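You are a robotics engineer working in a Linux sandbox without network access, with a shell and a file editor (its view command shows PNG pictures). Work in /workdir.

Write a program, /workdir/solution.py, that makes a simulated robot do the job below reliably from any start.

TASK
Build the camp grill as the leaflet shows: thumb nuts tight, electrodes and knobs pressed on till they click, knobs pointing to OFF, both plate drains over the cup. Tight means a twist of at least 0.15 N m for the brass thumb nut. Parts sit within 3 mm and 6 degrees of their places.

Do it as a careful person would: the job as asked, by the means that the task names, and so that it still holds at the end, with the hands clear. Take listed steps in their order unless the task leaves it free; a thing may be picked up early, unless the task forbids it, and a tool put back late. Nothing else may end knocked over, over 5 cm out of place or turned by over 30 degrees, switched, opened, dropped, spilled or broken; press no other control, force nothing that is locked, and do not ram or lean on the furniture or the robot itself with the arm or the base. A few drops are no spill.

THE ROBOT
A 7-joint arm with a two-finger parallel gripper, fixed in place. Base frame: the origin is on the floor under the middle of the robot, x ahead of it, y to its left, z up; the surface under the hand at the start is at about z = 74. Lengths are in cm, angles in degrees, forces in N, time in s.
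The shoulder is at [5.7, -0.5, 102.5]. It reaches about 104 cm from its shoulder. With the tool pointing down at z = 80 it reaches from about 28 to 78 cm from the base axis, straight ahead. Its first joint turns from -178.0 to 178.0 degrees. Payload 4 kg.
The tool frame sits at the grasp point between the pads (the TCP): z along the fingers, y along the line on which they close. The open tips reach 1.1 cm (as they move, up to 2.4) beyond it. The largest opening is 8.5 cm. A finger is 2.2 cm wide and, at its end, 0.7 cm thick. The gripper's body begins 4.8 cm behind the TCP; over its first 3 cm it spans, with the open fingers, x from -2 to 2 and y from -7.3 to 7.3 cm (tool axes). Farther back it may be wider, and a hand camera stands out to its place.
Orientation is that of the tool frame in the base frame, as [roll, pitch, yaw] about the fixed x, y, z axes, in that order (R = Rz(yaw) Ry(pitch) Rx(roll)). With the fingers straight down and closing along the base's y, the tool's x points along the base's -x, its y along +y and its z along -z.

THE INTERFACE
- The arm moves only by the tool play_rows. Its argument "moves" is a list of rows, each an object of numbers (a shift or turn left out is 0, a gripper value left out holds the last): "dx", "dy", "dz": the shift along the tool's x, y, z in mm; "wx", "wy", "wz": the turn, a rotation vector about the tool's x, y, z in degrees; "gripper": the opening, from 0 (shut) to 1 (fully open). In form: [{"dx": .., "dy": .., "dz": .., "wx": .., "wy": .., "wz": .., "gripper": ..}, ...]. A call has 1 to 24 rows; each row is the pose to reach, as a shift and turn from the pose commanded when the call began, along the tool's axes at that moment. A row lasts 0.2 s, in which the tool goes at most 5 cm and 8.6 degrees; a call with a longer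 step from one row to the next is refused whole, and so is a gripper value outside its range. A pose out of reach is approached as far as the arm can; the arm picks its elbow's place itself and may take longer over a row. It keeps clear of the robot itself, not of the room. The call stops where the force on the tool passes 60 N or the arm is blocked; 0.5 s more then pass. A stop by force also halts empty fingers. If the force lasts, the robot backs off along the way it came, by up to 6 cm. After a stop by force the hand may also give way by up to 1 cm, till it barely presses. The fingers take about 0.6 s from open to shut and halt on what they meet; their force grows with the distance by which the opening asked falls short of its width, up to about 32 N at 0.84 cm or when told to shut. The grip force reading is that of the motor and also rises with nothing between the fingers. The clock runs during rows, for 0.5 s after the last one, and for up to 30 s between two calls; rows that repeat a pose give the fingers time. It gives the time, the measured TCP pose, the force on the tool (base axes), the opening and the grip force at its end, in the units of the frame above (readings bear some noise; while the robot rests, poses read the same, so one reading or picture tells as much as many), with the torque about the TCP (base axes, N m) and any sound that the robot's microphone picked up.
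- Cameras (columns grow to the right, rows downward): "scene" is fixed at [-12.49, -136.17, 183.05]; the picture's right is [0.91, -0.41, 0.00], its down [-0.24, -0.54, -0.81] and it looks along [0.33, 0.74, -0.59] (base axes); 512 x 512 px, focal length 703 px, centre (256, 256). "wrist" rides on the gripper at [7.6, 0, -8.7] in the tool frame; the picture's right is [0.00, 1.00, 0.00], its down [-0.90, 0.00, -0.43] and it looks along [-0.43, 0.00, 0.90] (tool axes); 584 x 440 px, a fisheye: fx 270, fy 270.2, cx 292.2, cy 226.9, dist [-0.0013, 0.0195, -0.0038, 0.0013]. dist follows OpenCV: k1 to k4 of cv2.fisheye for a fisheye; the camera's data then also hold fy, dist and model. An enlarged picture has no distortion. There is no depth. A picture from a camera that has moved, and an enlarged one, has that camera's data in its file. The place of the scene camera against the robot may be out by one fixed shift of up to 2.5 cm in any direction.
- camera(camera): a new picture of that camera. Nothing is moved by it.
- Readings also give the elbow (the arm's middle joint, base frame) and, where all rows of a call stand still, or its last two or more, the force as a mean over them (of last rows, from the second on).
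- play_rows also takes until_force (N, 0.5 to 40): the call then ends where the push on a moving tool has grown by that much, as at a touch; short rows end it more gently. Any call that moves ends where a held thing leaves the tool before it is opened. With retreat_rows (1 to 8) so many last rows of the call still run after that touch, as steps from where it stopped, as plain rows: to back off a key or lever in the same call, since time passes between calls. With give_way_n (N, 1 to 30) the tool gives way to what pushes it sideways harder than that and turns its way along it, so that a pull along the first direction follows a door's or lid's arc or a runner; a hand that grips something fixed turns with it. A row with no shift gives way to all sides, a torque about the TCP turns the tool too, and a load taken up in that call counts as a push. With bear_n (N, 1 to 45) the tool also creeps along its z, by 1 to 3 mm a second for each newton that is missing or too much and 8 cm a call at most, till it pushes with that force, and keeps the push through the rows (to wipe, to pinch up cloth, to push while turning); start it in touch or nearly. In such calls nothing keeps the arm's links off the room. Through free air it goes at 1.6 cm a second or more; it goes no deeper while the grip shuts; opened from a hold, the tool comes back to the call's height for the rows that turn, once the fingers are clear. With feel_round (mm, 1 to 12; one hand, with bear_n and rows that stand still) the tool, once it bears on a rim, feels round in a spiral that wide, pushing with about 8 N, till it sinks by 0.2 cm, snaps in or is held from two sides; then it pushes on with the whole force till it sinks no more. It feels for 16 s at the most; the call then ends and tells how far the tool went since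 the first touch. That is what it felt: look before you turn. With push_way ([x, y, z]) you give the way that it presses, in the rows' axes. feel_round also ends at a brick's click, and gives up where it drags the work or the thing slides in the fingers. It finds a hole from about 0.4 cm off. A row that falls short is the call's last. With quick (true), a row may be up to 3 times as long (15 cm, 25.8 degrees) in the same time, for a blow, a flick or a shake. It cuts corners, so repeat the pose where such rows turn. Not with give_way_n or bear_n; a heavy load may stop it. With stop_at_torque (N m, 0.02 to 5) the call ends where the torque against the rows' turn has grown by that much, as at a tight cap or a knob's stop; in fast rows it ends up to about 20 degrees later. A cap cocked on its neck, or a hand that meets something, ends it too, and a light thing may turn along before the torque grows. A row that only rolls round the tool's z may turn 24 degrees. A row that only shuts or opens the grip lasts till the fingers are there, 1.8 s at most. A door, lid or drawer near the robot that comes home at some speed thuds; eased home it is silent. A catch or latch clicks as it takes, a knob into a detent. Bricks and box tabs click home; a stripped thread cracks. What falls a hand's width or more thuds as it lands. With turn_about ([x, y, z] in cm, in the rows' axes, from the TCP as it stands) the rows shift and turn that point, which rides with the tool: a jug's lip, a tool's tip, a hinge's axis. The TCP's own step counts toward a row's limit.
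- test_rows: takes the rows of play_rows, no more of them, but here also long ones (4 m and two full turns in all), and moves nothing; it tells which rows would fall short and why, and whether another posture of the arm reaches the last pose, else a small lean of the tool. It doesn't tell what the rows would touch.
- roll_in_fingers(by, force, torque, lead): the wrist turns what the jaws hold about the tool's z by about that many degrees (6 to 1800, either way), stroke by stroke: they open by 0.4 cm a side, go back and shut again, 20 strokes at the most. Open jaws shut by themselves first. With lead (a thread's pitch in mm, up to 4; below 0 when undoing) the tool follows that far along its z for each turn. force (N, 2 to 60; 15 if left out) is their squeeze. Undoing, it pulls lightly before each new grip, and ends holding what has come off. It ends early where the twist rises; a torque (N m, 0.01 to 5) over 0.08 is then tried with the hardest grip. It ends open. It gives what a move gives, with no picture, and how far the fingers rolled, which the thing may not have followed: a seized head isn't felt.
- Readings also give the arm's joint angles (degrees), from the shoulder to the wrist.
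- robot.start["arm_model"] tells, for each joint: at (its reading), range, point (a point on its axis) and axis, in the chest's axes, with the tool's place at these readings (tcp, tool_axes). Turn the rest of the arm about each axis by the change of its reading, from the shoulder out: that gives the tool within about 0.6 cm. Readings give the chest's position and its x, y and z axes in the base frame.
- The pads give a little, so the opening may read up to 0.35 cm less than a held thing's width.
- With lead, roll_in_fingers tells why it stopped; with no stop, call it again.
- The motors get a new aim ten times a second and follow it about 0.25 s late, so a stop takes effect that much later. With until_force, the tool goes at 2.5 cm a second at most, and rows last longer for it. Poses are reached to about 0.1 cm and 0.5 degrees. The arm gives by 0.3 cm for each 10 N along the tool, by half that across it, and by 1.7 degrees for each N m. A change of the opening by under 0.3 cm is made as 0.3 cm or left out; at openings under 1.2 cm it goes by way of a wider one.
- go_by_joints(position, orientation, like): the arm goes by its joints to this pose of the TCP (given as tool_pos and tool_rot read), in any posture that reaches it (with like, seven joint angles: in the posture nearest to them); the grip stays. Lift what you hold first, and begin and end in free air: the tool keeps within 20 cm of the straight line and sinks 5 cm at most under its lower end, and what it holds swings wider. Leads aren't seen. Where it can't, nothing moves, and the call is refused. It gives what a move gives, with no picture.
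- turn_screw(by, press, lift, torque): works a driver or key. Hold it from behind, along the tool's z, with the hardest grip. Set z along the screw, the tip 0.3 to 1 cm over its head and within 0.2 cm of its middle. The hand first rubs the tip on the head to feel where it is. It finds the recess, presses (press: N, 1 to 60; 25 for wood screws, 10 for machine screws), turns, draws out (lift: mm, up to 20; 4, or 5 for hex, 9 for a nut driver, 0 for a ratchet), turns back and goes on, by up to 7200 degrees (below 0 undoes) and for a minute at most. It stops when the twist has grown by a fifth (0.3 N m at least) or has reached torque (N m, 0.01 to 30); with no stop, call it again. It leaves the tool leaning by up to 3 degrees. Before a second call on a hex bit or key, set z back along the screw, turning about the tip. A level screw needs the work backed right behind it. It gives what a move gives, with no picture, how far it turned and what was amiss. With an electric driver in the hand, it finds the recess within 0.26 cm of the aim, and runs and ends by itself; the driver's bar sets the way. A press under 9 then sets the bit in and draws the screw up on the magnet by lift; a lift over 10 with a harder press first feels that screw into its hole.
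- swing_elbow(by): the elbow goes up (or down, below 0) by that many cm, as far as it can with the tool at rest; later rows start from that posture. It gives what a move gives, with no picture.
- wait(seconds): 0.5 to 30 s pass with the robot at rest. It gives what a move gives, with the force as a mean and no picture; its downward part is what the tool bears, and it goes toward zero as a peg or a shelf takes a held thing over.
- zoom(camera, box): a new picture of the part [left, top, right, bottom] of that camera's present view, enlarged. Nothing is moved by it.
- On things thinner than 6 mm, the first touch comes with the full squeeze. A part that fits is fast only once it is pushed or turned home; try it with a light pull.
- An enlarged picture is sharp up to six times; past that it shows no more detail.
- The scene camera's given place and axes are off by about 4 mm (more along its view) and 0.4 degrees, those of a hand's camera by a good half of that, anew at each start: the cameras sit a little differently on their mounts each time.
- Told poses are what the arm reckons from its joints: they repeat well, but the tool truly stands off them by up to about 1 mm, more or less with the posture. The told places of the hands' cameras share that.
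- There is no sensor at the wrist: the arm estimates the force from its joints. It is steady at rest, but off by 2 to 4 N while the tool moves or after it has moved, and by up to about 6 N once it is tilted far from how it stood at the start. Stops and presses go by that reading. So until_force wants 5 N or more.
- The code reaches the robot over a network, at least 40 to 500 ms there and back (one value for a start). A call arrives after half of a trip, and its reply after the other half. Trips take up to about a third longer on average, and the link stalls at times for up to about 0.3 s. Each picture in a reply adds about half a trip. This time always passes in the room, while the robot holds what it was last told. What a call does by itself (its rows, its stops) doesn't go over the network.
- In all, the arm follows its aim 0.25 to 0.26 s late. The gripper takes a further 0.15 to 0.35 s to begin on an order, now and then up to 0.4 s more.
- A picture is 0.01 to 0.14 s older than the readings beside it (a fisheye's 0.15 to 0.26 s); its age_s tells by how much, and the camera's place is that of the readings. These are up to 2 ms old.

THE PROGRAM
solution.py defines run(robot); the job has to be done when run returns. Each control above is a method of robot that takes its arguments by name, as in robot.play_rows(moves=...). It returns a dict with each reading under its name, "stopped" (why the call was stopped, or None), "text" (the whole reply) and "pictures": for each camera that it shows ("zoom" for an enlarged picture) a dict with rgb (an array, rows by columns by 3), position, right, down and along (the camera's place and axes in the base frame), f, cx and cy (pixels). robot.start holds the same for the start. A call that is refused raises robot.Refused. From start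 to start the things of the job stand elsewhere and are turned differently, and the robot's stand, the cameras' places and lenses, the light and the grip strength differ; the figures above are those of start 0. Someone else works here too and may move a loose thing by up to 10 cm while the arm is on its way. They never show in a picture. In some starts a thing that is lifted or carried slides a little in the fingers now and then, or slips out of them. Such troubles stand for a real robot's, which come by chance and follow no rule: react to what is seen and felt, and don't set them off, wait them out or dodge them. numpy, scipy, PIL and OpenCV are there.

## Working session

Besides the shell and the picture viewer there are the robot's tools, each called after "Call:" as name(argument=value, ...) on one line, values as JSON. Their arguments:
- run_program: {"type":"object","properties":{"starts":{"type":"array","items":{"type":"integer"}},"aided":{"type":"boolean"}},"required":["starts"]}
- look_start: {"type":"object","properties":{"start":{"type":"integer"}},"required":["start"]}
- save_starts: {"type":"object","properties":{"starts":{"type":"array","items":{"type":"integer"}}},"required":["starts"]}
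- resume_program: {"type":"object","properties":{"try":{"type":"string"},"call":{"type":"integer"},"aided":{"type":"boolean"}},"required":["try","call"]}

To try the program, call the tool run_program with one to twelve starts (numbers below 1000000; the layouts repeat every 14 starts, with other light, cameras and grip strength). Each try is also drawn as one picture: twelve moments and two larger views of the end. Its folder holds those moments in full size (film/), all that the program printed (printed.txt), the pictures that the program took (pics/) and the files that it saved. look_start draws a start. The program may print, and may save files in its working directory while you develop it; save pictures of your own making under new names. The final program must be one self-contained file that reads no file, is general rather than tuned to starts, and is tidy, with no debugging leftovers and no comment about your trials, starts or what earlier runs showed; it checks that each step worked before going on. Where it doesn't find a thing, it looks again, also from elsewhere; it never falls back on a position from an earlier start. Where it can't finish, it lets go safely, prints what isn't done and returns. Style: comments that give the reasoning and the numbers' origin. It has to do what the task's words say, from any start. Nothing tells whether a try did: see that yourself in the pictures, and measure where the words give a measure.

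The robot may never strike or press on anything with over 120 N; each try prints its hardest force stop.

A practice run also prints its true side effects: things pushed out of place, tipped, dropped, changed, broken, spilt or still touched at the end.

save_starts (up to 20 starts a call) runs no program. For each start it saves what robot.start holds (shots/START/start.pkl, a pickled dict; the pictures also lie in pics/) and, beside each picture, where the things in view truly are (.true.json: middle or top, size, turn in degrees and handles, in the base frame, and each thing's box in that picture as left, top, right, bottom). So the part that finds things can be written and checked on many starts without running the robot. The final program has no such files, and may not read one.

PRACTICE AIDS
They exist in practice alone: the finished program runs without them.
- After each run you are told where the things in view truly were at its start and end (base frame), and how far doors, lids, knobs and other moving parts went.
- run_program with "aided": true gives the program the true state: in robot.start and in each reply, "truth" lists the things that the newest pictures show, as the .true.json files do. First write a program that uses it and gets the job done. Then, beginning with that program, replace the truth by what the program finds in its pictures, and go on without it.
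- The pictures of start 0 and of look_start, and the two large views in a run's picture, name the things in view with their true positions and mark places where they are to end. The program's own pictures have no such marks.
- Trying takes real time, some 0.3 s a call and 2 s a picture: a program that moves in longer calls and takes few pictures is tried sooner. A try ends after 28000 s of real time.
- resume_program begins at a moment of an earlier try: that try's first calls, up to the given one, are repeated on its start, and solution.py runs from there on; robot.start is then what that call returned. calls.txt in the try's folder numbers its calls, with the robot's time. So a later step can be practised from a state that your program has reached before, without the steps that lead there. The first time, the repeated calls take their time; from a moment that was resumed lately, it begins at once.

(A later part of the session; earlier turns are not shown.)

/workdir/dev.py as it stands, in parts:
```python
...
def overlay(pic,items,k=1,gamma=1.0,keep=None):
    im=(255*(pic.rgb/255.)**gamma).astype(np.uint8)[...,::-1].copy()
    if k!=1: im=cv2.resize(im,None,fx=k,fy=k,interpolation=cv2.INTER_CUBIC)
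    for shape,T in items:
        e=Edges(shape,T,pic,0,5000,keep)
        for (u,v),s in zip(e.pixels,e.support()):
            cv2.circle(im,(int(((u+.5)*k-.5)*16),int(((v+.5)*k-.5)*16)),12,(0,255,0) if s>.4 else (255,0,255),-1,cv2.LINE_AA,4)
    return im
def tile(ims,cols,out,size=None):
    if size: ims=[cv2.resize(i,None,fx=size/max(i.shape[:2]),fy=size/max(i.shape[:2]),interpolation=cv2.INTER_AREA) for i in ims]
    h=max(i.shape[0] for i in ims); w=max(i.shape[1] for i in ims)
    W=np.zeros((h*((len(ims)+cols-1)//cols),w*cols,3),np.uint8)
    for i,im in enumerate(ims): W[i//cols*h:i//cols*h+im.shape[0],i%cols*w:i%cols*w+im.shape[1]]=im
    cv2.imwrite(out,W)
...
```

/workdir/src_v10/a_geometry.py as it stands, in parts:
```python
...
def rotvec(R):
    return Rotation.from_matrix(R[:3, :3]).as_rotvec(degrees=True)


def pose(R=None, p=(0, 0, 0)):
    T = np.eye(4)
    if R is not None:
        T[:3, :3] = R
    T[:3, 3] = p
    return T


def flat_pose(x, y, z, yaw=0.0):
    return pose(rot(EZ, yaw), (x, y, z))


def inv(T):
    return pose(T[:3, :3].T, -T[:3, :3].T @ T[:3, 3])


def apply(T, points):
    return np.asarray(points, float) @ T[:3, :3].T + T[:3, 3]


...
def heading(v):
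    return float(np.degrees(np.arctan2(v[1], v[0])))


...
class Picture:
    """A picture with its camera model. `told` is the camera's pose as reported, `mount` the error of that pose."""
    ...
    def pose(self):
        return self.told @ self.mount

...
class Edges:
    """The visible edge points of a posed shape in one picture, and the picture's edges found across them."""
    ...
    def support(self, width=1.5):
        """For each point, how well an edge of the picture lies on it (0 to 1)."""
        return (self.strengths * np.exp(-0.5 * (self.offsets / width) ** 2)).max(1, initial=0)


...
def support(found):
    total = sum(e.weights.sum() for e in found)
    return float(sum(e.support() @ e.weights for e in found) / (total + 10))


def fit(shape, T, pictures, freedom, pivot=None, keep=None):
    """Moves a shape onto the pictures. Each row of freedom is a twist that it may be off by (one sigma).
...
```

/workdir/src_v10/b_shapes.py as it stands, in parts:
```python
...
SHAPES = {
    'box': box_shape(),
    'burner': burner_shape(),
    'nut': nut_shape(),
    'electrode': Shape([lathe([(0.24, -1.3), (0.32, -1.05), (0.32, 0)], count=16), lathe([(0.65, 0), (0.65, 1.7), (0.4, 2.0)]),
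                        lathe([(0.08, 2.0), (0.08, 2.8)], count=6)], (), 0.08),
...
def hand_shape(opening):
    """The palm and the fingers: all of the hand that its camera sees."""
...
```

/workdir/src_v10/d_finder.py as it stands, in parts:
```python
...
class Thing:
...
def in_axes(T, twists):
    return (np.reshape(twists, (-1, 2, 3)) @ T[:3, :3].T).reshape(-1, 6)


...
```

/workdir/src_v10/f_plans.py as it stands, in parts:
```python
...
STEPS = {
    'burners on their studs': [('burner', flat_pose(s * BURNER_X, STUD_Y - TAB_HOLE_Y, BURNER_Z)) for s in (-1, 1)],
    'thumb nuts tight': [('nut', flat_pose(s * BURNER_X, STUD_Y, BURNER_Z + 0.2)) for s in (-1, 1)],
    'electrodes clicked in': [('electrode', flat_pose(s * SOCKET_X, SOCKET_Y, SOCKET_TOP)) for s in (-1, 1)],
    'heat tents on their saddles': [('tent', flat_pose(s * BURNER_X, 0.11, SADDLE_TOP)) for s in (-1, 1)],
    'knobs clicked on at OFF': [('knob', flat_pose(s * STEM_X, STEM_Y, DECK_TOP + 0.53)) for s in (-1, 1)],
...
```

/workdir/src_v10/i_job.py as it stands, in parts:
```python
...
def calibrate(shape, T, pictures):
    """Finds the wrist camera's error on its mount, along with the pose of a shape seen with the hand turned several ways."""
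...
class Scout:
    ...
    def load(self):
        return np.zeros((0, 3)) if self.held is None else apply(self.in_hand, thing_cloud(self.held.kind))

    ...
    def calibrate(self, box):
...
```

View /workdir/pics/m.jpg

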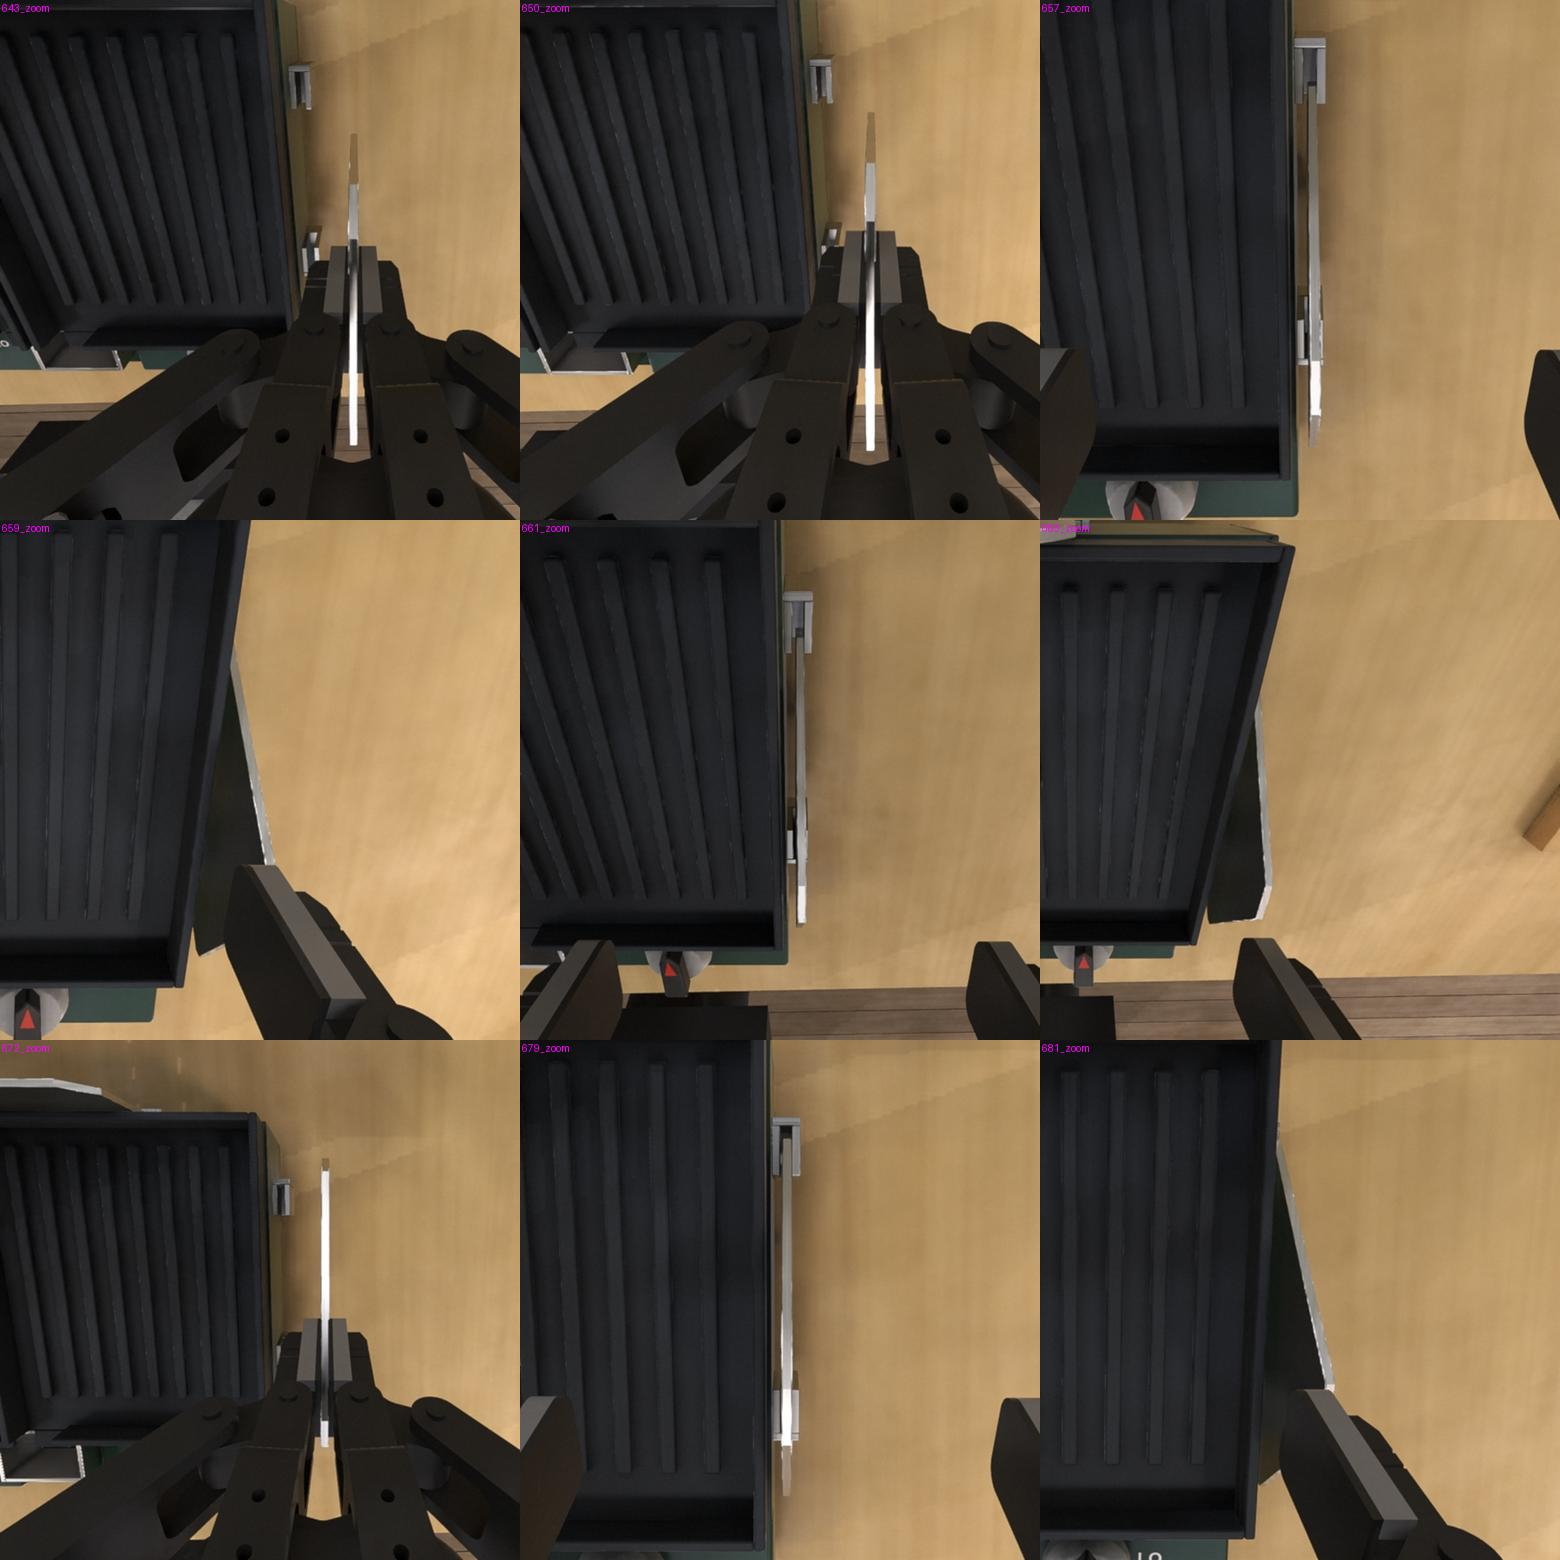

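```bash
cd /workdir && cat src/g_search.py; sed -n 1,185p src/f_plans.py
```

```text
# ---------------------------------------------------------------- finding a fallen part, however it lies

def sphere(count):
    """Evenly spread directions, a golden angle apart."""
    z, turn = 1 - (2 * np.arange(count) + 1) / count, 2.39996 * np.arange(count)
    return np.c_[np.sqrt(1 - z * z) * np.cos(turn), np.sqrt(1 - z * z) * np.sin(turn), z]


def lattice(step, *halves):
    return step * np.array(list(itertools.product(*(np.arange(-round(half / step), round(half / step) + 1) for half in halves))))


ASPECTS, SLANTS, SAMPLES = sphere(300), 12, 48
CHANCE = 0.25  # the share of a wrong outline that happens to lie on edges
# Only its ports tell a burner's top from its underside.
PORT_SPOTS = np.array([apply(T, 0.02 * EZ) for T in PORTS])
CLOSE_SIGNS = {**SIGNS, 'burner': [('hole', PORT_SPOTS), ('~hole', PORT_SPOTS * (1, 1, -1))], 'electrode': []}


@functools.lru_cache(16)
def aspects(kind):
    """For each of the ASPECTS: some points on the edges that show from there, their tangents, and the edges' whole length."""
    shape, samples, lengths = SHAPES[kind], [], []
    for direction in ASPECTS:
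        eye = shape.middle + direction * (14 + shape.radius)
        index = shape.facing(eye)
        index = index[~shape.hides(shape.points[index], eye)]
        length = np.cumsum(shape.weights[index] * np.linalg.norm(np.cross(shape.tangents[index], direction), axis=1))
        samples.append(index[np.searchsorted(length, (np.arange(SAMPLES) + 0.5) / SAMPLES * length[-1])])
        lengths.append(length[-1] * shape.spacing)
    return (shape.points - shape.middle).astype(np.float32)[samples], shape.tangents.astype(np.float32)[samples], np.float32(lengths)


class Traces:
    """The edges of an enlarged picture that no known thing explains, with the distance to the nearest one of each slant."""

    def __init__(self, picture, world, kind):
        self.picture, self.kind = picture, kind
        gx, gy = picture.slopes
        rows, columns = np.indices(gx.shape[:2])
        # Grain and shadows are put down: an edge counts in full only next to the part's own colour.
        self.own = picture.colours['brass' if kind == 'nut' else 'neutral']
        weight = 20 * np.maximum(cv2.dilate(cv2.blur(self.own, (3, 3)), np.ones((7, 7))), 0.4 * (kind != 'nut'))[..., None]
        self.found = cv2.Canny((gx * weight).astype(np.int16), (gy * weight).astype(np.int16), 20 * 1.6, 20 * 3.2, L2gradient=True) > 0
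        self.found &= world.on_table(picture.on_level(np.stack([columns, rows], -1), world.level), 4)
        for shape, T, _ in picture.blockers[:1] + [(thing.shape, thing.pose, 0) for thing in world.all('leaflet')]:
            self.found &= ~covered_by(picture, shape, T, 5)
        self.slant = SLANTS * (0.5 + np.arctan2(2 * (gx * gy).sum(2), (gx * gx - gy * gy).sum(2)) / (2 * np.pi))
        for thing in world.things:
            picture.blockers[1:] = [(other.shape, other.pose, -0.02) for other in world.things if other is not thing]
            self.found &= ~self.along(Edges(thing.shape, thing.pose, picture, 0, 9999), thing.shape.spacing, 0.2)
        picture.blockers[1:] = [(other.shape, other.pose, 0.03) for other in world.things]
        self.distance = np.array([cv2.distanceTransform((~self.found | (np.abs(wrap(self.slant - k, SLANTS)) > 1.3)).astype(np.uint8),
                                                        cv2.DIST_L2, 3) for k in range(SLANTS)])
        self.distance[:, [0, -1]] = self.distance[:, :, [0, -1]] = 999

    def along(self, edges, spacing, width, chosen=True):
        """A mask of the pixels that lie on a band along one of the chosen model edges and share its slant."""
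        bands, tangents = np.zeros((SLANTS, *self.slant.shape), np.uint8), edges.across[:, ::-1] * (-1, 1)
        ends = np.rint(edges.pixels[:, None] + 0.6 * spacing * edges.scale * np.stack([tangents, -tangents], 1)).astype(np.int32)
        slants = SLANTS * np.arctan2(tangents[:, 1], tangents[:, 0]) / np.pi
        for k, band in enumerate(bands):
            cv2.polylines(band, ends[chosen & (np.abs(wrap(slants - k, SLANTS)) < 2)], False, 1, int(2.5 + width * edges.scale))
        return np.take_along_axis(bands, np.rint(self.slant).astype(int)[None] % SLANTS, 0)[0] > 0

    def scale(self, points):
        return self.picture.focal[0] / apply(inv(self.picture.pose), points)[..., 2].clip(3)

    def amount(self, points, radius):
        """The length of the edges within a radius of each point."""
        total, scales = cv2.integral(self.found.astype(np.uint8)), self.scale(points)
        (x0, y0), (x1, y1) = ((self.picture.pixel(points) + s * scales[:, None] * radius).clip(0, self.found.shape[::-1]).astype(int).T
                              for s in (-1, 1))
        return (total[y1, x1] - total[y0, x1] - total[y1, x0] + total[y0, x0]) / scales

    def outlines(self, turns, middles):
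        """For many poses at once: the slants, rows and columns of points on the part's edges, and the length of those."""
        (points, tangents, lengths), picture = aspects(self.kind), self.picture
        axes = picture.pose[:3, :3]
        aspect = (((picture.eye - middles)[..., None, :] @ turns)[:, 0] @ ASPECTS.T).argmax(1)
        to_camera = np.float32(turns.transpose(0, 2, 1) @ axes)
        q, t = points[aspect] @ to_camera + np.float32((middles - picture.eye) @ axes)[..., None, :], tangents[aspect] @ to_camera
        u, v = (q[..., i] / q[..., 2].clip(1) for i in (0, 1))
        slants = np.rint(SLANTS / np.pi * np.arctan2(t[..., 1] - v * t[..., 2], t[..., 0] - u * t[..., 2])).astype(int) % SLANTS
        return slants, picture.centre[1] + picture.focal[1] * v, picture.centre[0] + picture.focal[0] * u, lengths[aspect]

    def match(self, turns, middles, blur):
        slants, *places, lengths = self.outlines(turns, middles)
        rows, columns = ((place + 0.5).clip(0, size - 1).astype(int) for place, size in zip(places, self.found.shape))
        return (np.maximum(0, 1 - self.distance[slants, rows, columns] / (1.5 + blur * self.scale(middles[:, None]))).mean(1) - CHANCE) * lengths

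    def match_round(self, turns, anchor, shifts, step):
        """The same for each turn at each of some shifts from an anchor; these are small enough to only slide the outline about."""
        cell = step * self.scale(anchor)
        moves = np.rint((self.picture.pixel(anchor + shifts) - self.picture.pixel(anchor)) / cell).astype(int).clip(-15, 15)
        half = np.abs(moves).max()
        rows, columns = (np.arange(0, size - 0.5, cell).round().astype(int) for size in self.found.shape)
        maps = (5.4 * (1 - self.distance[:, rows][:, :, columns] / (1.5 + 1.3 * cell))).clip(0).astype(np.uint8)  # 48 fives fit a byte
        windows = np.lib.stride_tricks.sliding_window_view(np.pad(maps, [(0, 0)] + [(2 * half + 1,) * 2] * 2), (2 * half + 1,) * 2, (1, 2))
        slants, *places, lengths = self.outlines(turns, anchor)
        rows, columns = ((place / cell + half + 1.5).clip(0, size - 1).astype(int) for place, size in zip(places, windows.shape[1:]))
        total = windows[slants, rows, columns].sum(1, dtype=np.uint8)[:, moves[:, 1] + half, moves[:, 0] + half]
        return (total / np.float32(5 * SAMPLES) - CHANCE) * lengths[:, None]

    def evidence(self, T):
        """The edges that the part explains in this pose, less a share of those that it lacks, against the usual length of its edges."""
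        shape = SHAPES[self.kind]
        edges = Edges(shape, T, self.picture, 0, 9999)
        explained = (self.found & self.along(edges, shape.spacing, 0.06, edges.support() > 0.35)).sum() / edges.scale
        # An outline round bare wood has only borrowed its edges; but a guard may be edge on, or mirror the table.
        filled = 1 if self.kind in GUARDS else ramp(cv2.mean(self.own, outline_of(self.picture, shape.solids, T))[0], -0.08, 0.25)
        return filled * (explained - 0.3 * shape.spacing * edges.weights @ (1 - edges.support())) / aspects(self.kind)[2].mean()


def anchors(traces, relief, radius, spacing, middle, span):
    """The points of a lattice, on or just over the relief, round which the pictures show most unexplained edges."""
    points = np.array([(*(middle[:2] + xy), relief.level + z) for xy in lattice(spacing, span, span)
                       for z in np.arange(0.3 + 0.35 * spacing, 12, 0.7 * spacing)])
    disc = np.concatenate([circle(0, 0, 0, share * (radius + 0.35 * spacing), 12) for share in (0, 0.5, 1)])
    points = points[[relief.above(point + disc, 1.6) < min(radius, 6) + 0.35 * spacing for point in points]]
    amount = np.mean([np.sqrt(np.minimum(trace.amount(points, radius + 0.3 * spacing) / radius, 12)) for trace in traces], axis=0)
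    best = np.argsort(-amount)[:60]
    return points[best[amount[best] > 1]]


def distinct(scores, turns, middles, radius, apart, most, share):
    """The best few of many poses that differ from each other; no one place gets more than a share of them."""
    spots = middles[:, None] + turns.transpose(0, 2, 1)[:, 1:] * radius * [[0.4], [0.7]]
    free, chosen = np.ones(len(scores), bool), []
    while free.any() and len(chosen) < most:
        chosen.append(np.flatnonzero(free)[scores[free].argmax()])
        free &= np.linalg.norm(spots - spots[chosen[-1]], axis=2).max(1) > apart
        same_place = np.linalg.norm(middles - middles[chosen[-1]], axis=1) < 3
        if same_place[chosen].sum() >= share * most:
            free &= ~same_place
    return turns[chosen], middles[chosen]


def search(kind, pictures, world, middle, span, expected=None):
    """Things of a kind within `span` of a point, as (evidence, thing), the best first; an expected pose wins a close call.

    Turns 15 degrees apart are tried on a lattice about as coarse; the best are jiggled uphill with ever less blur, and then fitted.
    """
    shape, rng = SHAPES[kind], np.random.default_rng(0)
    traces = [Traces(picture, world, kind) for picture in coloured(pictures, world.wood)]
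    step = min(0.14 * shape.radius, 1.0)
    spacing = min(11 * step, 7)
    shifts = lattice(step, spacing / 2, spacing / 2, 0.35 * spacing)
    turns = np.array([align(EZ, up) @ rot(EZ, spin) for up in sphere(170) for spin in np.arange(0, 360 / TWINS.get(kind, 1), 15)])
    alike = np.reshape([thing.middle for thing in world.things if thing.kind.split()[-1] == kind.split()[-1]], (-1, 1, 3))

    def possible(points):
        """Which middles are over the table, and not those of a part that is listed already."""
        return (np.linalg.norm(points - alike, axis=-1) > 1.3).all(0) & (apply(inv(world.edge), points)[..., 1] > -0.2)

    tried, relief, share = [], world.relief(), 1 if span < 10 else 0.35
    for anchor in anchors(traces, relief, shape.radius, spacing, middle, span):
        scores = sum(trace.match_round(turns, anchor, shifts, step) for trace in traces)
        best = np.argsort(-scores.max(1))[:150]
        tried.append((scores[best].max(1), turns[best], anchor + shifts[scores[best].argmax(1)]))
    if not tried:
        return []
    scores, turns, middles = (np.concatenate(x) for x in zip(*tried))
    for size, count in ((1, 300), (0.6, 150), (0.35, 60), (0.2, 30), (0.1, 15)):
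        turns, middles = distinct(np.where(possible(middles), scores, -99), turns, middles, shape.radius, 1.5 * step, count, share)
        for _ in range(4):
            jiggle = size * rng.normal(size=(len(turns), 20, 6)) * np.linspace(0, 1, 20)[:, None]
            turns = Rotation.from_rotvec(9 * jiggle[..., 3:].reshape(-1, 3), degrees=True).as_matrix() @ np.repeat(turns, 20, 0)
            middles = (middles[:, None] + 0.6 * step * jiggle[..., :3]).reshape(-1, 3)
            scores = sum(trace.match(turns, middles, 1.3 * step * size) for trace in traces)
            best = scores.reshape(-1, 20).argmax(1) + np.arange(0, len(turns), 20)
            scores, turns, middles = scores[best], turns[best], middles[best]

    def weighed(R, place):
        thing = Thing(kind, fit(shape, pose(R, place - R @ shape.middle), pictures, np.diag([0.3 * step] * 3 + [3] * 3))[0])
        signs = signs_shown(thing, pictures, CLOSE_SIGNS) / 0.6 ** len(CLOSE_SIGNS.get(kind, ()))  # hidden signs count as 1
        afloat = ramp(relief.above(apply(thing.pose, thing_cloud(kind)), 0.8), 1.5, 3)  # a stand that is not on the maps is lower
        sunk = ramp(world.level - thing.corners[:, 2].min(), 0.7, 1.5)  # depth is told to about 0.5 cm
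        return np.mean([trace.evidence(thing.pose) for trace in traces]) * np.sqrt(signs) * (1 - afloat) * (1 - sunk), thing

    found = [weighed(*guess) for guess in zip(*distinct(scores, turns, middles, shape.radius, 2 * step, 8, share))]
    # Most parts look much the same after a half turn about one of their axes.
    best = max(found, key=lambda x: x[0])[1]
    found += [weighed(best.pose[:3, :3] @ rot(axis, 180), best.middle) for axis in np.eye(3)]
    if expected is not None:
        evidence, thing = weighed(expected[:3, :3], apply(expected, shape.middle))
        found.append((1.15 * evidence, thing))
    return sorted((x for x in found if possible(x[1].middle).all()), key=lambda x: -x[0])


# ---------------------------------------------------------------- grasps, and the moves that take a thing to its place

class Grasp:
    """A tool pose in a thing's frame, on a part of it that is `width` across. `cost` ranks it among the others."""

    def __init__(self, point, camera_heading, lean, width, lowest, cost=0.0, rest=np.eye(4), final=True, roll=0.0, slack=0.9):
        # A lean turns the tool about the closing line, above 0 with the camera up. The pads' lowest corner comes down
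        # to `lowest`, and the stretch of the pads that lies at the point's height is centred on the point.
        R = hand_down(camera_heading) @ rot(EY, lean)
        end, ahead = tip(width), towards(camera_heading)
        outline = np.array([(-1.1, 0, end - PAD_LENGTH), (-1.1, 0, end), (1.1, 0, end), (1.1, 0, end - PAD_LENGTH)]) @ R.T
        outline = np.linspace(outline, np.roll(outline, -1, axis=0), 80).reshape(-1, 3)
        lift = lowest - outline[:, 2].min()
        along = outline[np.abs(outline[:, 2] + lift - point[2]) < 0.03] @ ahead
        place = np.array([point[0], point[1], lift]) - (along.min() + along.max()) / 2 * ahead
        self.pose = inv(rest) @ turned(pose(R, place), rot(ahead, roll), np.array(point))
        self.width, self.final, self.roll = width, final, abs(roll)
        self.gap = width + slack  # the opening on the way in and out
        self.cost = cost + abs(lean) / 10 + abs(roll) / 3


def plate_grasps(s):
    """A side wall is pinched down to the plate's floor, abreast of its weight. The inner one is free only for the first plate."""
    walls = [((-s * 7.4, 0.6, 1.9), 90, 0), ((s * 7.4, 0.6, 1.9), 90, 6)] + [((0, 9.35, 1.9), 0, 10)] * (s > 0)  # ribs run up to the back wall
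    return [Grasp(point, way + turn, lean, 0.35, 1.1, cost + abs(lean) / 10)
            for point, way, cost in walls for turn in (0, 180) for lean in (0, 10, -10, 20, 30)]


def guard_grasps():
    return [Grasp((-lean / 15, 0, 7.0), 0, lean, 0.3, 6.0, abs(lean) / 30, slack=1.9) for lean in (0, 15, -15, 30, 40)]


# Grasps that are not `final` cannot set the part into the grill; they serve to fetch it from afar or to turn it.
GRASPS = {
    'burner': [Grasp((0, y, 0), way, lean, 1.8, lowest, cost + (y < -1) * 2 + (way < 0) * 2, roll=roll) for y in (-0.9, -3) for way in (90, -90)
               for lean in (0, -12, 12, -25, 25) for roll, lowest, cost in ((0, -0.65, 0), (0, -0.4, 1), (-6, -0.4, 1), (6, -0.4, 1))],
    'nut': [Grasp((0, 0, 1.5), 0, 0, 2.15, 0.95)] + [Grasp((0, 0, 1.3), 0, lean, 2.15, 0.3, final=False) for lean in (-15, 15, 30, 42, 54)],
    # Lying, the electrode is taken from over its pin, so that the hand is still above it once it stands.
    'electrode': [Grasp((0, y, 0.65), -90 * np.sign(lean), lean, 1.3, 0.12, cost - abs(lean) / 10, LYING)
                  for lean, y, cost in ((-40, 1.2, 1), (-35, 1.25, 1.5), (50, 1.05, 1), (57, 1.05, 1.5))] +
                 [Grasp((0, 0.85, 0.65), way, lean, 1.3, 0.15, 0, LYING, False) for way in (90, -90) for lean in (0, -15, 15, 30, 42)] +
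                 [Grasp((0, 0, 1.0), 0, lean, 1.3, 0.3) for lean in (0, 12, 24)] +
                 [Grasp((0, 0.85, 0.65), way, 0, 1.3, 0.35, 0, LYING, False, roll) for way in (90, -90) for roll in (-10, 10)],
    'tent': [Grasp((0, y, 0.7), 90, lean, 4.82, lowest, abs(y) / 2 + cost, slack=slack) for y in (0, -1.6, 1.6) for lean in (0, -12, 15, 30)
             for lowest, slack, cost in ((0.15, 1.0, 0), (0.4, 0.6, 4))],
    'knob': [Grasp((0, -0.1, 2.3), way, lean, 1.14, 1.78, final=abs(lean) < 20) for way in (90, -90) for lean in (0, 15, 30)] +
            [Grasp((0, 0, 0.6), way, lean, 3.82, 0.15, 2, final=False) for way in range(0, 360, 45) for lean in (0, 20, 35, 48)],
    'cup': [Grasp((0, 0, 3.0), 90, lean, 5.6, 2.3) for lean in (0, 12)] +
           [Grasp((0, 0, 2.5), way, lean, width, 1.5, 1, final=False) for way, width in ((90, 5.6), (0, 3.8)) for lean in (0, 20, 35, 48)],
    'flat plate': plate_grasps(1), 'ribbed plate': plate_grasps(-1),
    'back guard': guard_grasps(), 'side guard': guard_grasps(),
    # First the rack's outer cheeks, with the pads' tips stopping short of the guard behind; then the inner ones, for when it is empty.
    'rack': [Grasp((x, y, 1.4), 90, lean, 1.6, 0.15) for x in (-4, 4) for lean, y in ((30, -5.15), (42, -5.3))] +
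            [Grasp((x, y, 1.5), 90, lean, 1.6, 0.8, final=False) for x in (-4, 4) for y in (-1.75, 1.75) for lean in (0, 15, 30, 42)],
    'cradle': [Grasp((0, y, 1.05), 0, lean, 0.8, 0.68) for y in (-3, 3) for lean in (0, 15, 30)],  # by the middle of a cross bar
    'block': [Grasp((0, 0, 1.2), 0, lean, 4.0, 0.4) for lean in (0, 15, 30)],
}
# How many turns about its own z leave a thing the same.
TWINS = {'nut': 6, 'electrode': 24, 'tent': 2, 'cup': 2, 'back guard': 2, 'side guard': 2, 'rack': 2, 'cradle': 2, 'block': 2}
HOVER = 7.0
RUN_UP = 4.0  # the fingers come at a fallen part along their own length, from this far

# One pick and place. `base` is the box or the wooden block where the part ends up in one of them, and None on the table.
Move = collections.namedtuple('Move', 'grasp start end base')


def backed(tool):
    return shifted(tool, -RUN_UP * tool[:3, 2])


def effort(model, relief, tool, opening):
    """What it costs to have the hand at a pose, for being near things or near the joints' limits; infinite where it cannot be."""
    ease = min(model.ease(tool), model.ease(shifted(tool, HOVER * EZ)))
    room = relief.room(tool, opening) if ease > 0 else None
    return np.inf if room is None else 4 * (0.8 - room) + max(0, 25 - ease) / 6 + abs(model.polar(tool)[5]) / 300


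def holds(model, relief, kind, place, final=False, fallen=False):
    """For each grasp that works on a thing at this place: its cost there, and the twin of the pose that goes with it."""
    count, found = TWINS.get(kind, 1), {}
    # A guard has 4 degrees of play in its rack and its clips; leaning it by 3 lets the arm reach 2 cm further.
    place, leans = (upright(place), (0, -3, 3)) if kind in GUARDS and angle(place[:3, 2], EZ) < 8 else (place, (0,))
    twins = [(place @ pose(rot(EZ, 360 * k / count) @ rot(EX, lean)), abs(lean)) for k in range(count) for lean in leans]
    for index, grasp in enumerate(GRASPS[kind]):
        for T, extra in twins if grasp.final or not final else ():
            tool = T @ grasp.pose
            roll = abs(angle(tool[:3, 1], EZ) - 90)
            if tool[2, 2] < 0.1 and relief.room(backed(tool), grasp.gap) is not None if fallen else roll < grasp.roll + 7.5 and tool[2, 2] < -0.5:
                cost = grasp.cost / 2 + extra + effort(model, relief, tool, grasp.gap) + fallen * roll / 15
                if cost < found.get(index, (np.inf,))[0]:
                    found[index] = cost, T
    return found


def bare_spots(world, model, relief, thing):
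    """Four places in easy reach with room for the fingers, preferably where the table was seen to be free of unlisted things."""
    reach, spots = np.linalg.norm((world.bare - model.column)[:, :2], axis=1), []
    disc = np.concatenate([circle(0, 0, 0.1, r) for r in np.arange(0, min(thing.shape.radius, 3.5) + 3, 1.5)])
    for spot in world.bare[np.argsort(np.abs(reach - 56) + 0.15 * np.linalg.norm(world.bare - thing.middle, axis=1) + 10 * ~world.plain)]:
        if len(spots) < 4 and all(np.linalg.norm(spot - other) > 9 for other in spots) and relief.above(spot + disc, 1.6) > 0:
            spots.append(spot)
    return spots


def fits_in(relief, kind, T, margin=0.8):
    return relief.above(apply(T, thing_cloud(kind)), margin) > -0.2


def resting_places(world, model, relief, thing):
    """Where a thing may be set down on its way, to be taken afresh: on the table, or an electrode in the block."""
    rest = LYING if thing.kind == 'electrode' else flat_pose(0, 0, -thing.shape.corners[:, 2].min())
    spots = [] if thing.kind in GUARDS else bare_spots(world, model, relief, thing)
    places = [flat_pose(*spot, heading(spot - model.column) + yaw) @ rest for spot in spots for yaw in range(0, 360, 45)]
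    # Slanting pads reach a little below the electrode's shoulder, so it is left to sink the last bit by itself.
    holes = [(stand.pose @ flat_pose(x, 0, BLOCK_TOP + 0.5), stand) for stand in world.all('block') for x in (-BLOCK_HOLE_X, BLOCK_HOLE_X)]
    return [(T, None) for T in places if fits_in(relief, thing.kind, T, 1.6)] + \
        [(T, stand) for T, stand in holes if thing.kind == 'electrode' and relief.above(T[None, :3, 3], 0.4) > 0]


def plan(world, model, thing, goal):
    """The cheapest chain of moves that brings a thing to its goal, as (cost, moves); each move costs 6 by itself."""
    relief = world.relief(thing)
    here, there = holds(model, relief, thing.kind, thing.pose, fallen=thing.fallen), holds(model, relief, thing.kind, goal, True)

    def joined(so_far, taken, set_down, base):
        cost, i = min(((taken[i][0] + set_down[i][0] + 6, i) for i in taken if i in set_down), default=(np.inf, None))
        return so_far[0] + cost, [] if i is None else so_far[1] + [Move(GRASPS[thing.kind][i], taken[i][1], set_down[i][1], base)]

    def cheapest(chains):
        return min(chains, key=lambda chain: chain[0])

    best = joined((0, []), here, there, world.box)
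    if best[0] > 13 and here and there:
        stops = [(holds(model, relief, thing.kind, T), base) for T, base in resting_places(world, model, relief, thing)]
        once = [joined((0, []), here, *stop) for stop in stops]
        twice = [cheapest(joined(chain, before[0], *stop) for chain, before in zip(once, stops)) for stop in stops]
        best = cheapest([best] + [joined(chain, stop[0], there, world.box) for chain, stop in zip(once + twice, stops * 2)])
    return best if np.isfinite(best[0]) else (np.inf, [])


def pair_up(world, model, places):
    """Pairs the loose parts of a step with its open places, as (cost, part, index of the place); 99 stands for no way."""
    loose = world.loose(dict(places))
    costs = {(thing, i): min(99, plan(world, model, thing, world.box.pose @ T)[0])
             for thing in loose for i, (kind, T) in enumerate(places) if thing.kind == kind}
    pairings = [[(costs.get((thing, i), 999), thing, i) for i, thing in enumerate(order)] for order in itertools.permutations(loose, len(places))]
    return sorted(min(pairings, key=lambda pairs: sum(pair[0] for pair in pairs)), key=lambda pair: pair[0])


def nearer_place(world, model, rack, guards):
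    """The shortest clear slide that keeps the rack on the table and lets the hand reach all of its guards, as a move."""
    relief = world.relief(rack, *guards)
    here = holds(model, relief, 'rack', rack.pose, True)
    points = np.concatenate([apply(thing.pose, thing_cloud(thing.kind)) for thing in [rack] + guards]) + 0.1 * EZ
    home = heading(model.column - rack.middle)
    slides = itertools.product(range(6, 27, 2), range(-75, 76, 15), range(-45, 46, 15))
    for far, way, turn in sorted(slides, key=lambda x: x[0] + abs(x[2]) / 4 + abs(x[1]) / 50):
        T = shifted(turned(rack.pose, rot(EZ, turn), rack.middle), far * towards(home + way))
        if world.on_table(apply(T, rack.shape.corners), -1).all() and \
                all(any(model.ease(shifted(T @ inv(rack.pose) @ upright(guard.pose) @ half @ grasp.pose, HOVER * EZ)) > 0
                        for grasp in GRASPS[guard.kind][:3] for half in HALF_TURNS) for guard in guards[::-1]) and \
                all(relief.above(apply(between(rack.pose, T, t) @ inv(rack.pose), points), 1.6) > 0 for t in np.linspace(0.3, 1, 8)):
            there = holds(model, relief, 'rack', T)
            for i in sorted(here, key=lambda i: here[i][0]):
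                if i in there:
                    return Move(GRASPS['rack'][i], here[i][1], T @ inv(rack.pose) @ here[i][1], None)
    raise Trouble('the rack cannot be brought into reach')


def way_home(world, model, stand, home):
    """The slide that takes an empty stand furthest back to where it stood, now that the guards are up; after a mishap, the next best."""
    relief, slides = world.relief(stand), []
    for i, (cost, start) in holds(model, relief, stand.kind, stand.pose).items():
        grasp, end = GRASPS[stand.kind][i], min((home @ T for T in HALF_TURNS), key=lambda T: angle(T[:3, 0], start[:3, 0]))
        for share in (0.25, 0.5, 0.75, 1):
            cost = max(cost, effort(model, relief, between(start, end, share) @ grasp.pose, grasp.gap))
            slides += [(cost - 20 * share, Move(grasp, start, between(start, end, share), None))] if np.isfinite(cost) else []
    if not slides:
        raise Trouble(f'the hand cannot get at the {stand.kind}')
    return sorted(slides, key=lambda slide: slide[0])[stand.mishaps % len(slides)][1]


# The leaflet's steps 2 to 9: the parts of each, with their poses in the box's frame.
```

```bash
cd /workdir && grep -n "class Thing" -A32 src/d_finder.py; sed -n 1,110p src/h_fallen.py; python3 - <<'E'
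import json
for t in json.load(open('/workdir/shots/8/pics/000_scene.true.json')) if True else []:
    print(t if isinstance(t,str) else {k:t[k] for k in t if k in('name','centre','yaw','middle','turn')})
E
```

```text
214:class Thing:
215-    def __init__(self, kind, T):
216-        self.kind, self.shape, self.pose = kind, SHAPES[kind], T
217-        self.placed = False
218-        self.fallen = False  # it may lie any way
219-        self.mishaps = 0
220-        self.parts = [self]
221-
222-    @property
223-    def middle(self):
224-        return apply(self.pose, self.shape.middle)
225-
226-    @property
227-    def corners(self):
228-        return apply(self.pose, self.shape.corners)
229-
230-    def freedom(self, shift, turn):
231-        """How it may be off while it rests: burners also slope and roll a little; guards lean 3 degrees, and slide in their slots."""
232-        own = {'burner': [(0, 0, 0.06, 0, 0, 0), (0, 0, 0, 2, 0, 0), (0, 0, 0, 0, 4, 0)],
233-               'guard': [(0, -0.21, 0, 3, 0, 0), (0.6, 0, 0, 0, 0, 0)]}.get(self.kind.split()[-1], np.zeros((0, 6)))
234-        return np.r_[on_table(shift, turn), in_axes(self.pose, own)]
235-
236-
237-def in_axes(T, twists):
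238-    return (np.reshape(twists, (-1, 2, 3)) @ T[:3, :3].T).reshape(-1, 6)
239-
240-
241-LYING = pose(rot(EX, -90), (0, 0, 0.65))  # an electrode on its side, pin along y
242-HALF_TURNS = [flat_pose(0, 0, 0, yaw) for yaw in (0, 180)]
243-IN_RACK = [('rack', np.eye(4))] + [(kind, flat_pose(0, i * RACK_PITCH, RACK_FLOOR))
244-                                   for i, kind in ((-1, 'back guard'), (0, 'side guard'), (1, 'side guard'))]
245-
246-# What a look may turn out to be: kinds with their poses in the look's frame.


# ---------------------------------------------------------------- setting a fallen part right

def across(point, width, axis=EZ, step=10):
    """Pinches on a round part, all about its axis."""
    return [(point, rot(axis, turn) @ EX, width, 0) for turn in range(0, 180, step)]


# Where a part can be pinched, however it lies: the middle between the pads, the closing line, the width, and a cost.
PINCHES = {
    'nut': across((0, 0, 1.35), 2.27, step=30) + [((0, 0, 1.0), EZ, 2.0, 1)],
    'knob': across((0, 0, 0.5), 3.82) + [((0, 0, 2.25), EX, 1.14, 1), ((0, 0, 1.375), EZ, 2.75, 1)],
    'electrode': [(*pinch[:3], 4 * abs(z - 0.85)) for z in (0.85, 0.35, 1.35) for pinch in across((0, 0, z), 1.3)] + [((0, 0, 0.35), EZ, 3.3, 3)],
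    'burner': [(*pinch[:3], abs(y + 0.9) / 2) for y in (-0.9, -3.5, 1.8, -6) for pinch in across((0, y, 0), 1.8, EY)],
    # Across the whole tent; or on its skirt, on its roof, or from the roof to the skirt's edge.
    'tent': [((s * x, y, z), (s * axis[0], 0, axis[1]), width, cost + abs(y) / 2) for y in (0, -2, 2, -3.8, 3.8)
             for x, z, axis, width, cost in ((0, 0.6, (1, 0), 4.82, 0), (2.31, 0.4, (1, 0), 0.2, 3), (1.2, 1.51, (0.41, 0.91), 0.2, 2),
                                             (2.3, 0.55, (0.41, 0.91), 1.06, 4)) for s in (1, -1)[:1 + (x > 0)]],
    'cup': [((0, 0, z), axis, width, abs(z - 1.8)) for z in (1.8, 2.6, 1.0) for axis, width in ((EX, 5.6), (EY, 3.8))] +
           [(s * half * axis + 2.8 * EZ, axis, 0.28, 2) for s in (-1, 1) for axis, half in ((EX, 2.66), (EY, 1.76))],
}
# The ways in which a part can rest: one of its axes and that axis's angle from upright; by how many degrees it may be off when it is
# let go; and how many more moves it then takes till it lies as it came. The hand turns a part by little over a quarter turn in one move.
RESTS = {
    'nut': [(EZ, 0, 10, 0), (EZ, 90, 15, 1), (EZ, 180, 20, 2)],
    'knob': [(EZ, 0, 35, 0), (EZ, 135, 15, 1.2), (EZ, 90, 8, 1), (EZ, 180, 8, 2)],
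    'electrode': [(EZ, 90, 25, 0)],
    'burner': [(EZ, 0, 12, 0), (EY, 0, 1.5, 1), (EY, 90, 10, 2)],
    'tent': [(EZ, 0, 25, 0), (EY, 0, 2.5, 1), (-EY, 0, 2.5, 1), (EZ, 157, 35, 2)],
    'cup': [(EZ, 0, 15, 0), (EZ, 180, 15, 2)] + [(s * axis, 0, 15, 1) for s in (-1, 1) for axis in (EX, EY)],
}
ATTITUDES = np.array([rot(EX, roll) @ hand_down(0) @ rot(EY, lean) for roll in np.arange(-30, 31, 1.5) for lean in np.arange(-45, 61, 1.5)])
MOVE_COST = 20


class Pinch:
    """A grasp made to measure for a part as it lies."""

    def __init__(self, T, width, slack):
        self.pose, self.width, self.gap = T, width, round(min(width + slack, FULL_OPENING), 1)


def steadied(thing):
    """A small part's tilt is seen only to some 6 degrees; so one that is that near to a way of resting is taken to rest so."""
    T = thing.pose
    for axis, tilt, _, _ in RESTS[thing.kind] if thing.shape.radius < 4 else ():
        own = T[:3, :3] @ axis
        if 0 < abs(angle(own, EZ) - tilt) < 8:
            T = turned(T, rot(np.cross(own, EZ), angle(own, EZ) - tilt), thing.middle)
    # An electrode is round, so any side of it may be taken for its top.
    return T @ flat_pose(0, 0, 0, heading(T[2]) + 90) if thing.kind == 'electrode' else T


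def pinches(relief, thing, in_reach):
    """Each way to take a part as it lies, as (cost, pinch), with the pads as far onto it as there is room for."""
    # Rubber pads still hold a round part when they stop an eighth of its width short of its middle.
    fits = sorted(itertools.product((0.9, 0.6, 0.3, 0.1, -0.12), (0, -0.5, 0.5), (0.9, 0.5)), key=lambda x: 2 * abs(x[1]) - 3 * x[0] - 3 * x[2])

    def clear(pinch):
        tool, points = thing.pose @ pinch.pose, np.r_[finger_cloud(pinch.gap), WRIST_CLOUD]
        return relief.above(apply(tool, finger_cloud(round(pinch.width, 1))), 0.0) > 0.03 and \
            all(relief.room(T, pinch.gap) is not None for T in (tool, backed(tool))) and \
            all(thing.shape.gap(apply(pinch.pose, points - back * EZ)).min() > 0.12 for back in np.linspace(0, RUN_UP, 4))

    for (point, axis, width, extra), side in itertools.product(PINCHES.get(thing.kind, ()), (-1, 1)):
        y = side * thing.pose[:3, :3] @ unit(axis)
        down = unit(y[2] * y - EZ)
        for z in [rot(y, lean) @ down for lean in np.arange(-45, 61, 7.5)] if abs(y[2]) < 0.7 else ():
            R = np.c_[np.cross(y, z), y, z]
            for depth, aside, slack in fits if in_reach(pose(R, thing.middle - tip(width) * z)) else ():
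                depth *= min(width, 4) if depth < 0 else 1
                pinch = Pinch(inv(thing.pose) @ pose(R, apply(thing.pose, point) + R @ (aside, 0, depth - tip(width))), width, slack)
                if (depth > 0 or 1 < width < 5) and clear(pinch):
                    yield extra + 2 * abs(aside) + 3 * (1.8 - depth - slack) + 20 * max(0, -depth) + 6 * abs(y[2]) + angle(z, -EZ) / 30, pinch
                    break


@functools.lru_cache(16)
def hand_depths(opening):
    """How far the hand needs room under the TCP in each of the ATTITUDES."""
    return np.maximum(0.1 - (finger_cloud(opening) @ ATTITUDES[:, 2].T).min(0), 2.1 - (WRIST_CLOUD @ ATTITUDES[:, 2].T).min(0))


def best_rest(thing, pinch):
    """How a part that is held so is best set down: the cost, and its pose over the origin. It may have to fall the last 1 cm."""
    ups = ATTITUDES[:, 2] @ pinch.pose[:3, :3].T
    depths = -((thing.shape.corners - pinch.pose[:3, 3]) @ ups.T).min(0)
    fall = (hand_depths(pinch.gap) - depths).clip(0)
    costs = np.full(len(ups), np.inf)
    for axis, tilt, play, moves in RESTS[thing.kind]:
        off = np.abs(np.degrees(np.arccos((ups @ axis).clip(-1, 1))) - tilt) / play
        costs = np.minimum(costs, np.where((off < 1) & (fall < 1), MOVE_COST * moves + 4 * off + 4 * fall + 3 * (1 + ATTITUDES[:, 2, 2]), np.inf))
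    i = costs.argmin()
    T = pose(ATTITUDES[i], (depths[i] + fall[i]) * EZ) @ inv(pinch.pose)
    return costs[i], shifted(T, -apply(T, thing.shape.middle) * (1, 1, 0))


def righting(world, model, thing):
    """A move that gets a fallen part out of where it is and nearer to lying as it came, in a list that is empty if there is none."""
    relief, rng = world.relief(thing), np.random.default_rng(thing.mishaps)
    # After a mishap the costs are shuffled a little, so that the same pinch is not tried over and over.
    taken = sorted(((cost + effort(model, relief, thing.pose @ pinch.pose, pinch.gap) + 2 * thing.mishaps * rng.random(), pinch)
                    for cost, pinch in pinches(relief, thing, lambda tool: model.ease(tool) > 0)), key=lambda x: x[0])
    spots = [flat_pose(*spot, yaw) for spot in bare_spots(world, model, relief, thing) for yaw in range(0, 360, 30)]
    options = [(cost + more, pinch, [spot @ T for spot in spots]) for cost, pinch in taken for more, T in [best_rest(thing, pinch)]]
    best = np.inf, None, []
    for cost, pinch, ends in sorted(options, key=lambda x: x[0]):
        if cost < best[0] - 1:
            ends = [(effort(model, relief, T @ pinch.pose, pinch.gap), T) for T in ends
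time_s
things
```

```bash
cd /workdir && cat > t120.py <<'E'
from dev import *
log=lambda *a:None
run='051_start120'
def L(n,m=None): return load(f'runs/{run}/pics/{n:03d}_zoom.png',m)
s=pickle.load(open('shots/8/start.pkl','rb'))
tool=pose(Rotation.from_euler('xyz',s['tool_rot'],degrees=True).as_matrix(),s['tool_pos'])
cam=inv(tool)@Picture(s['pictures']['wrist']).told
def P(n,w,m=None):
    p=L(n,m); p.tool=p.told@inv(cam); p.blockers=[(hand_shape(w),p.tool,.15)]; return p
ns=[int(f.split('/')[-1][:3]) for f in sorted(glob.glob(f'runs/{run}/pics/0[23]*_zoom.png'))]; print(ns)
pics=[P(n,8.5) for n in ns[:4]]
B=fit(SHAPES['box'],flat_pose(49.3,-1,74,-90),pics,np.diag([1,1,1,0,0,3])[[0,1,2,5]]); print(B[0][:3,3],heading(B[0][:3,0]),B[1])
B,m=calibrate(SHAPES['box'],B[0],pics); print(B[:3,3],heading(B[:3,0]),m[:3,3],rotvec(m))
things=[Thing(k,B@T) for st in list(STEPS.values())[:-1] for k,T in st]+[Thing('box',B)]
local=STEPS['wind guards in their clips'][2][1]; S=SHAPES['side guard']
ims=[]
for pair in ((657,659),(661,663),(679,681),(719,721)):
    ps=[P(n,8.5,m) for n in pair]
    for p in ps: p.blockers+=[(t.shape,t.pose,.03) for t in things]
    goal=B@(local if pair[0]<700 else STEPS['wind guards in their clips'][1][1])
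    spread=np.diag([0.2,0.2,0.25,3,3,2])
    for name,fr in (('narrow',spread),('wide',3*spread),('plane',in_axes(goal,np.diag([.8,.1,.8,2,15,1])))):
        T,sh=fit(S,goal,ps,fr); d=inv(goal)@T
        print(pair,name,d[:3,3],rotvec(d),round(sh,2),'each',[round(support([Edges(S,T,p,0,900)]),2) for p in ps], 'mid',apply(T,S.middle))
        if name!='narrow': ims+=[overlay(p,[(S,T)]) for p in ps]
tile(ims,4,'pics/m.jpg',400)
E
python3 t120.py
```

```text
[24, 27, 30, 33, 35]
[49.783 -0.998 73.502] -92.00128134266146 0.49535071611603776
[49.717 -1.022 73.752] -91.96696620576905 [ 0.07   0.102 -0.224] [-0.205 -0.064  0.006]
(657, 659) narrow [-0.289 -0.08   0.165] [-0.042 -0.01   0.65 ] 0.36 each [0.6, 0.03] mid [ 51.582 -17.234  81.918]
(657, 659) wide [-0.276  0.79  -2.516] [ 1.194  0.36  -0.682] 0.45 each [0.56, 0.29] mid [ 51.647 -16.451  79.236]
(657, 659) plane [-4.526 -0.066  0.468] [ 0.126 48.482  0.188] 0.72 each [0.73, 0.64] mid [ 50.341 -17.182  80.872]
(661, 663) narrow [-0.128 -0.003 -0.257] [0.602 2.035 0.68 ] 0.46 each [0.69, 0.14] mid [ 51.887 -17.21   81.493]
(661, 663) wide [-1.596  0.205  0.157] [-0.297 25.84   0.217] 0.46 each [0.65, 0.13] mid [ 52.029 -16.943  81.51 ]
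(661, 663) plane [-3.414 -0.104  0.11 ] [-0.097 41.277  0.339] 0.58 each [0.75, 0.38] mid [ 51.096 -17.229  80.868]
(679, 681) narrow [-0.13   0.381  0.001] [ 0.489  2.026 -0.029] 0.5 each [0.71, 0.07] mid [ 51.897 -16.82   81.751]
(679, 681) wide [-2.698  0.371  0.495] [ 0.466 26.925  0.165] 0.57 each [0.71, 0.21] mid [ 51.    -16.794  81.813]
(679, 681) plane [-3.204  0.017  0.037] [ 0.028 37.967 -0.011] 0.8 each [0.84, 0.67] mid [ 51.132 -17.125  80.943]
(719, 721) narrow [-0.124 -0.194  0.048] [ 0.232 -0.149  0.013] 0.8 each [0.79, 0.75] mid [52.835 14.729 81.8  ]
(719, 721) wide [-0.145 -0.009  0.05 ] [ 1.561 -0.046 -0.079] 0.72 each [0.66, 0.8] mid [52.825 14.822 81.801]
(719, 721) plane [-0.126 -0.195  0.049] [ 0.22  -0.13   0.003] 0.8 each [0.79, 0.75] mid [52.834 14.729 81.801]
```

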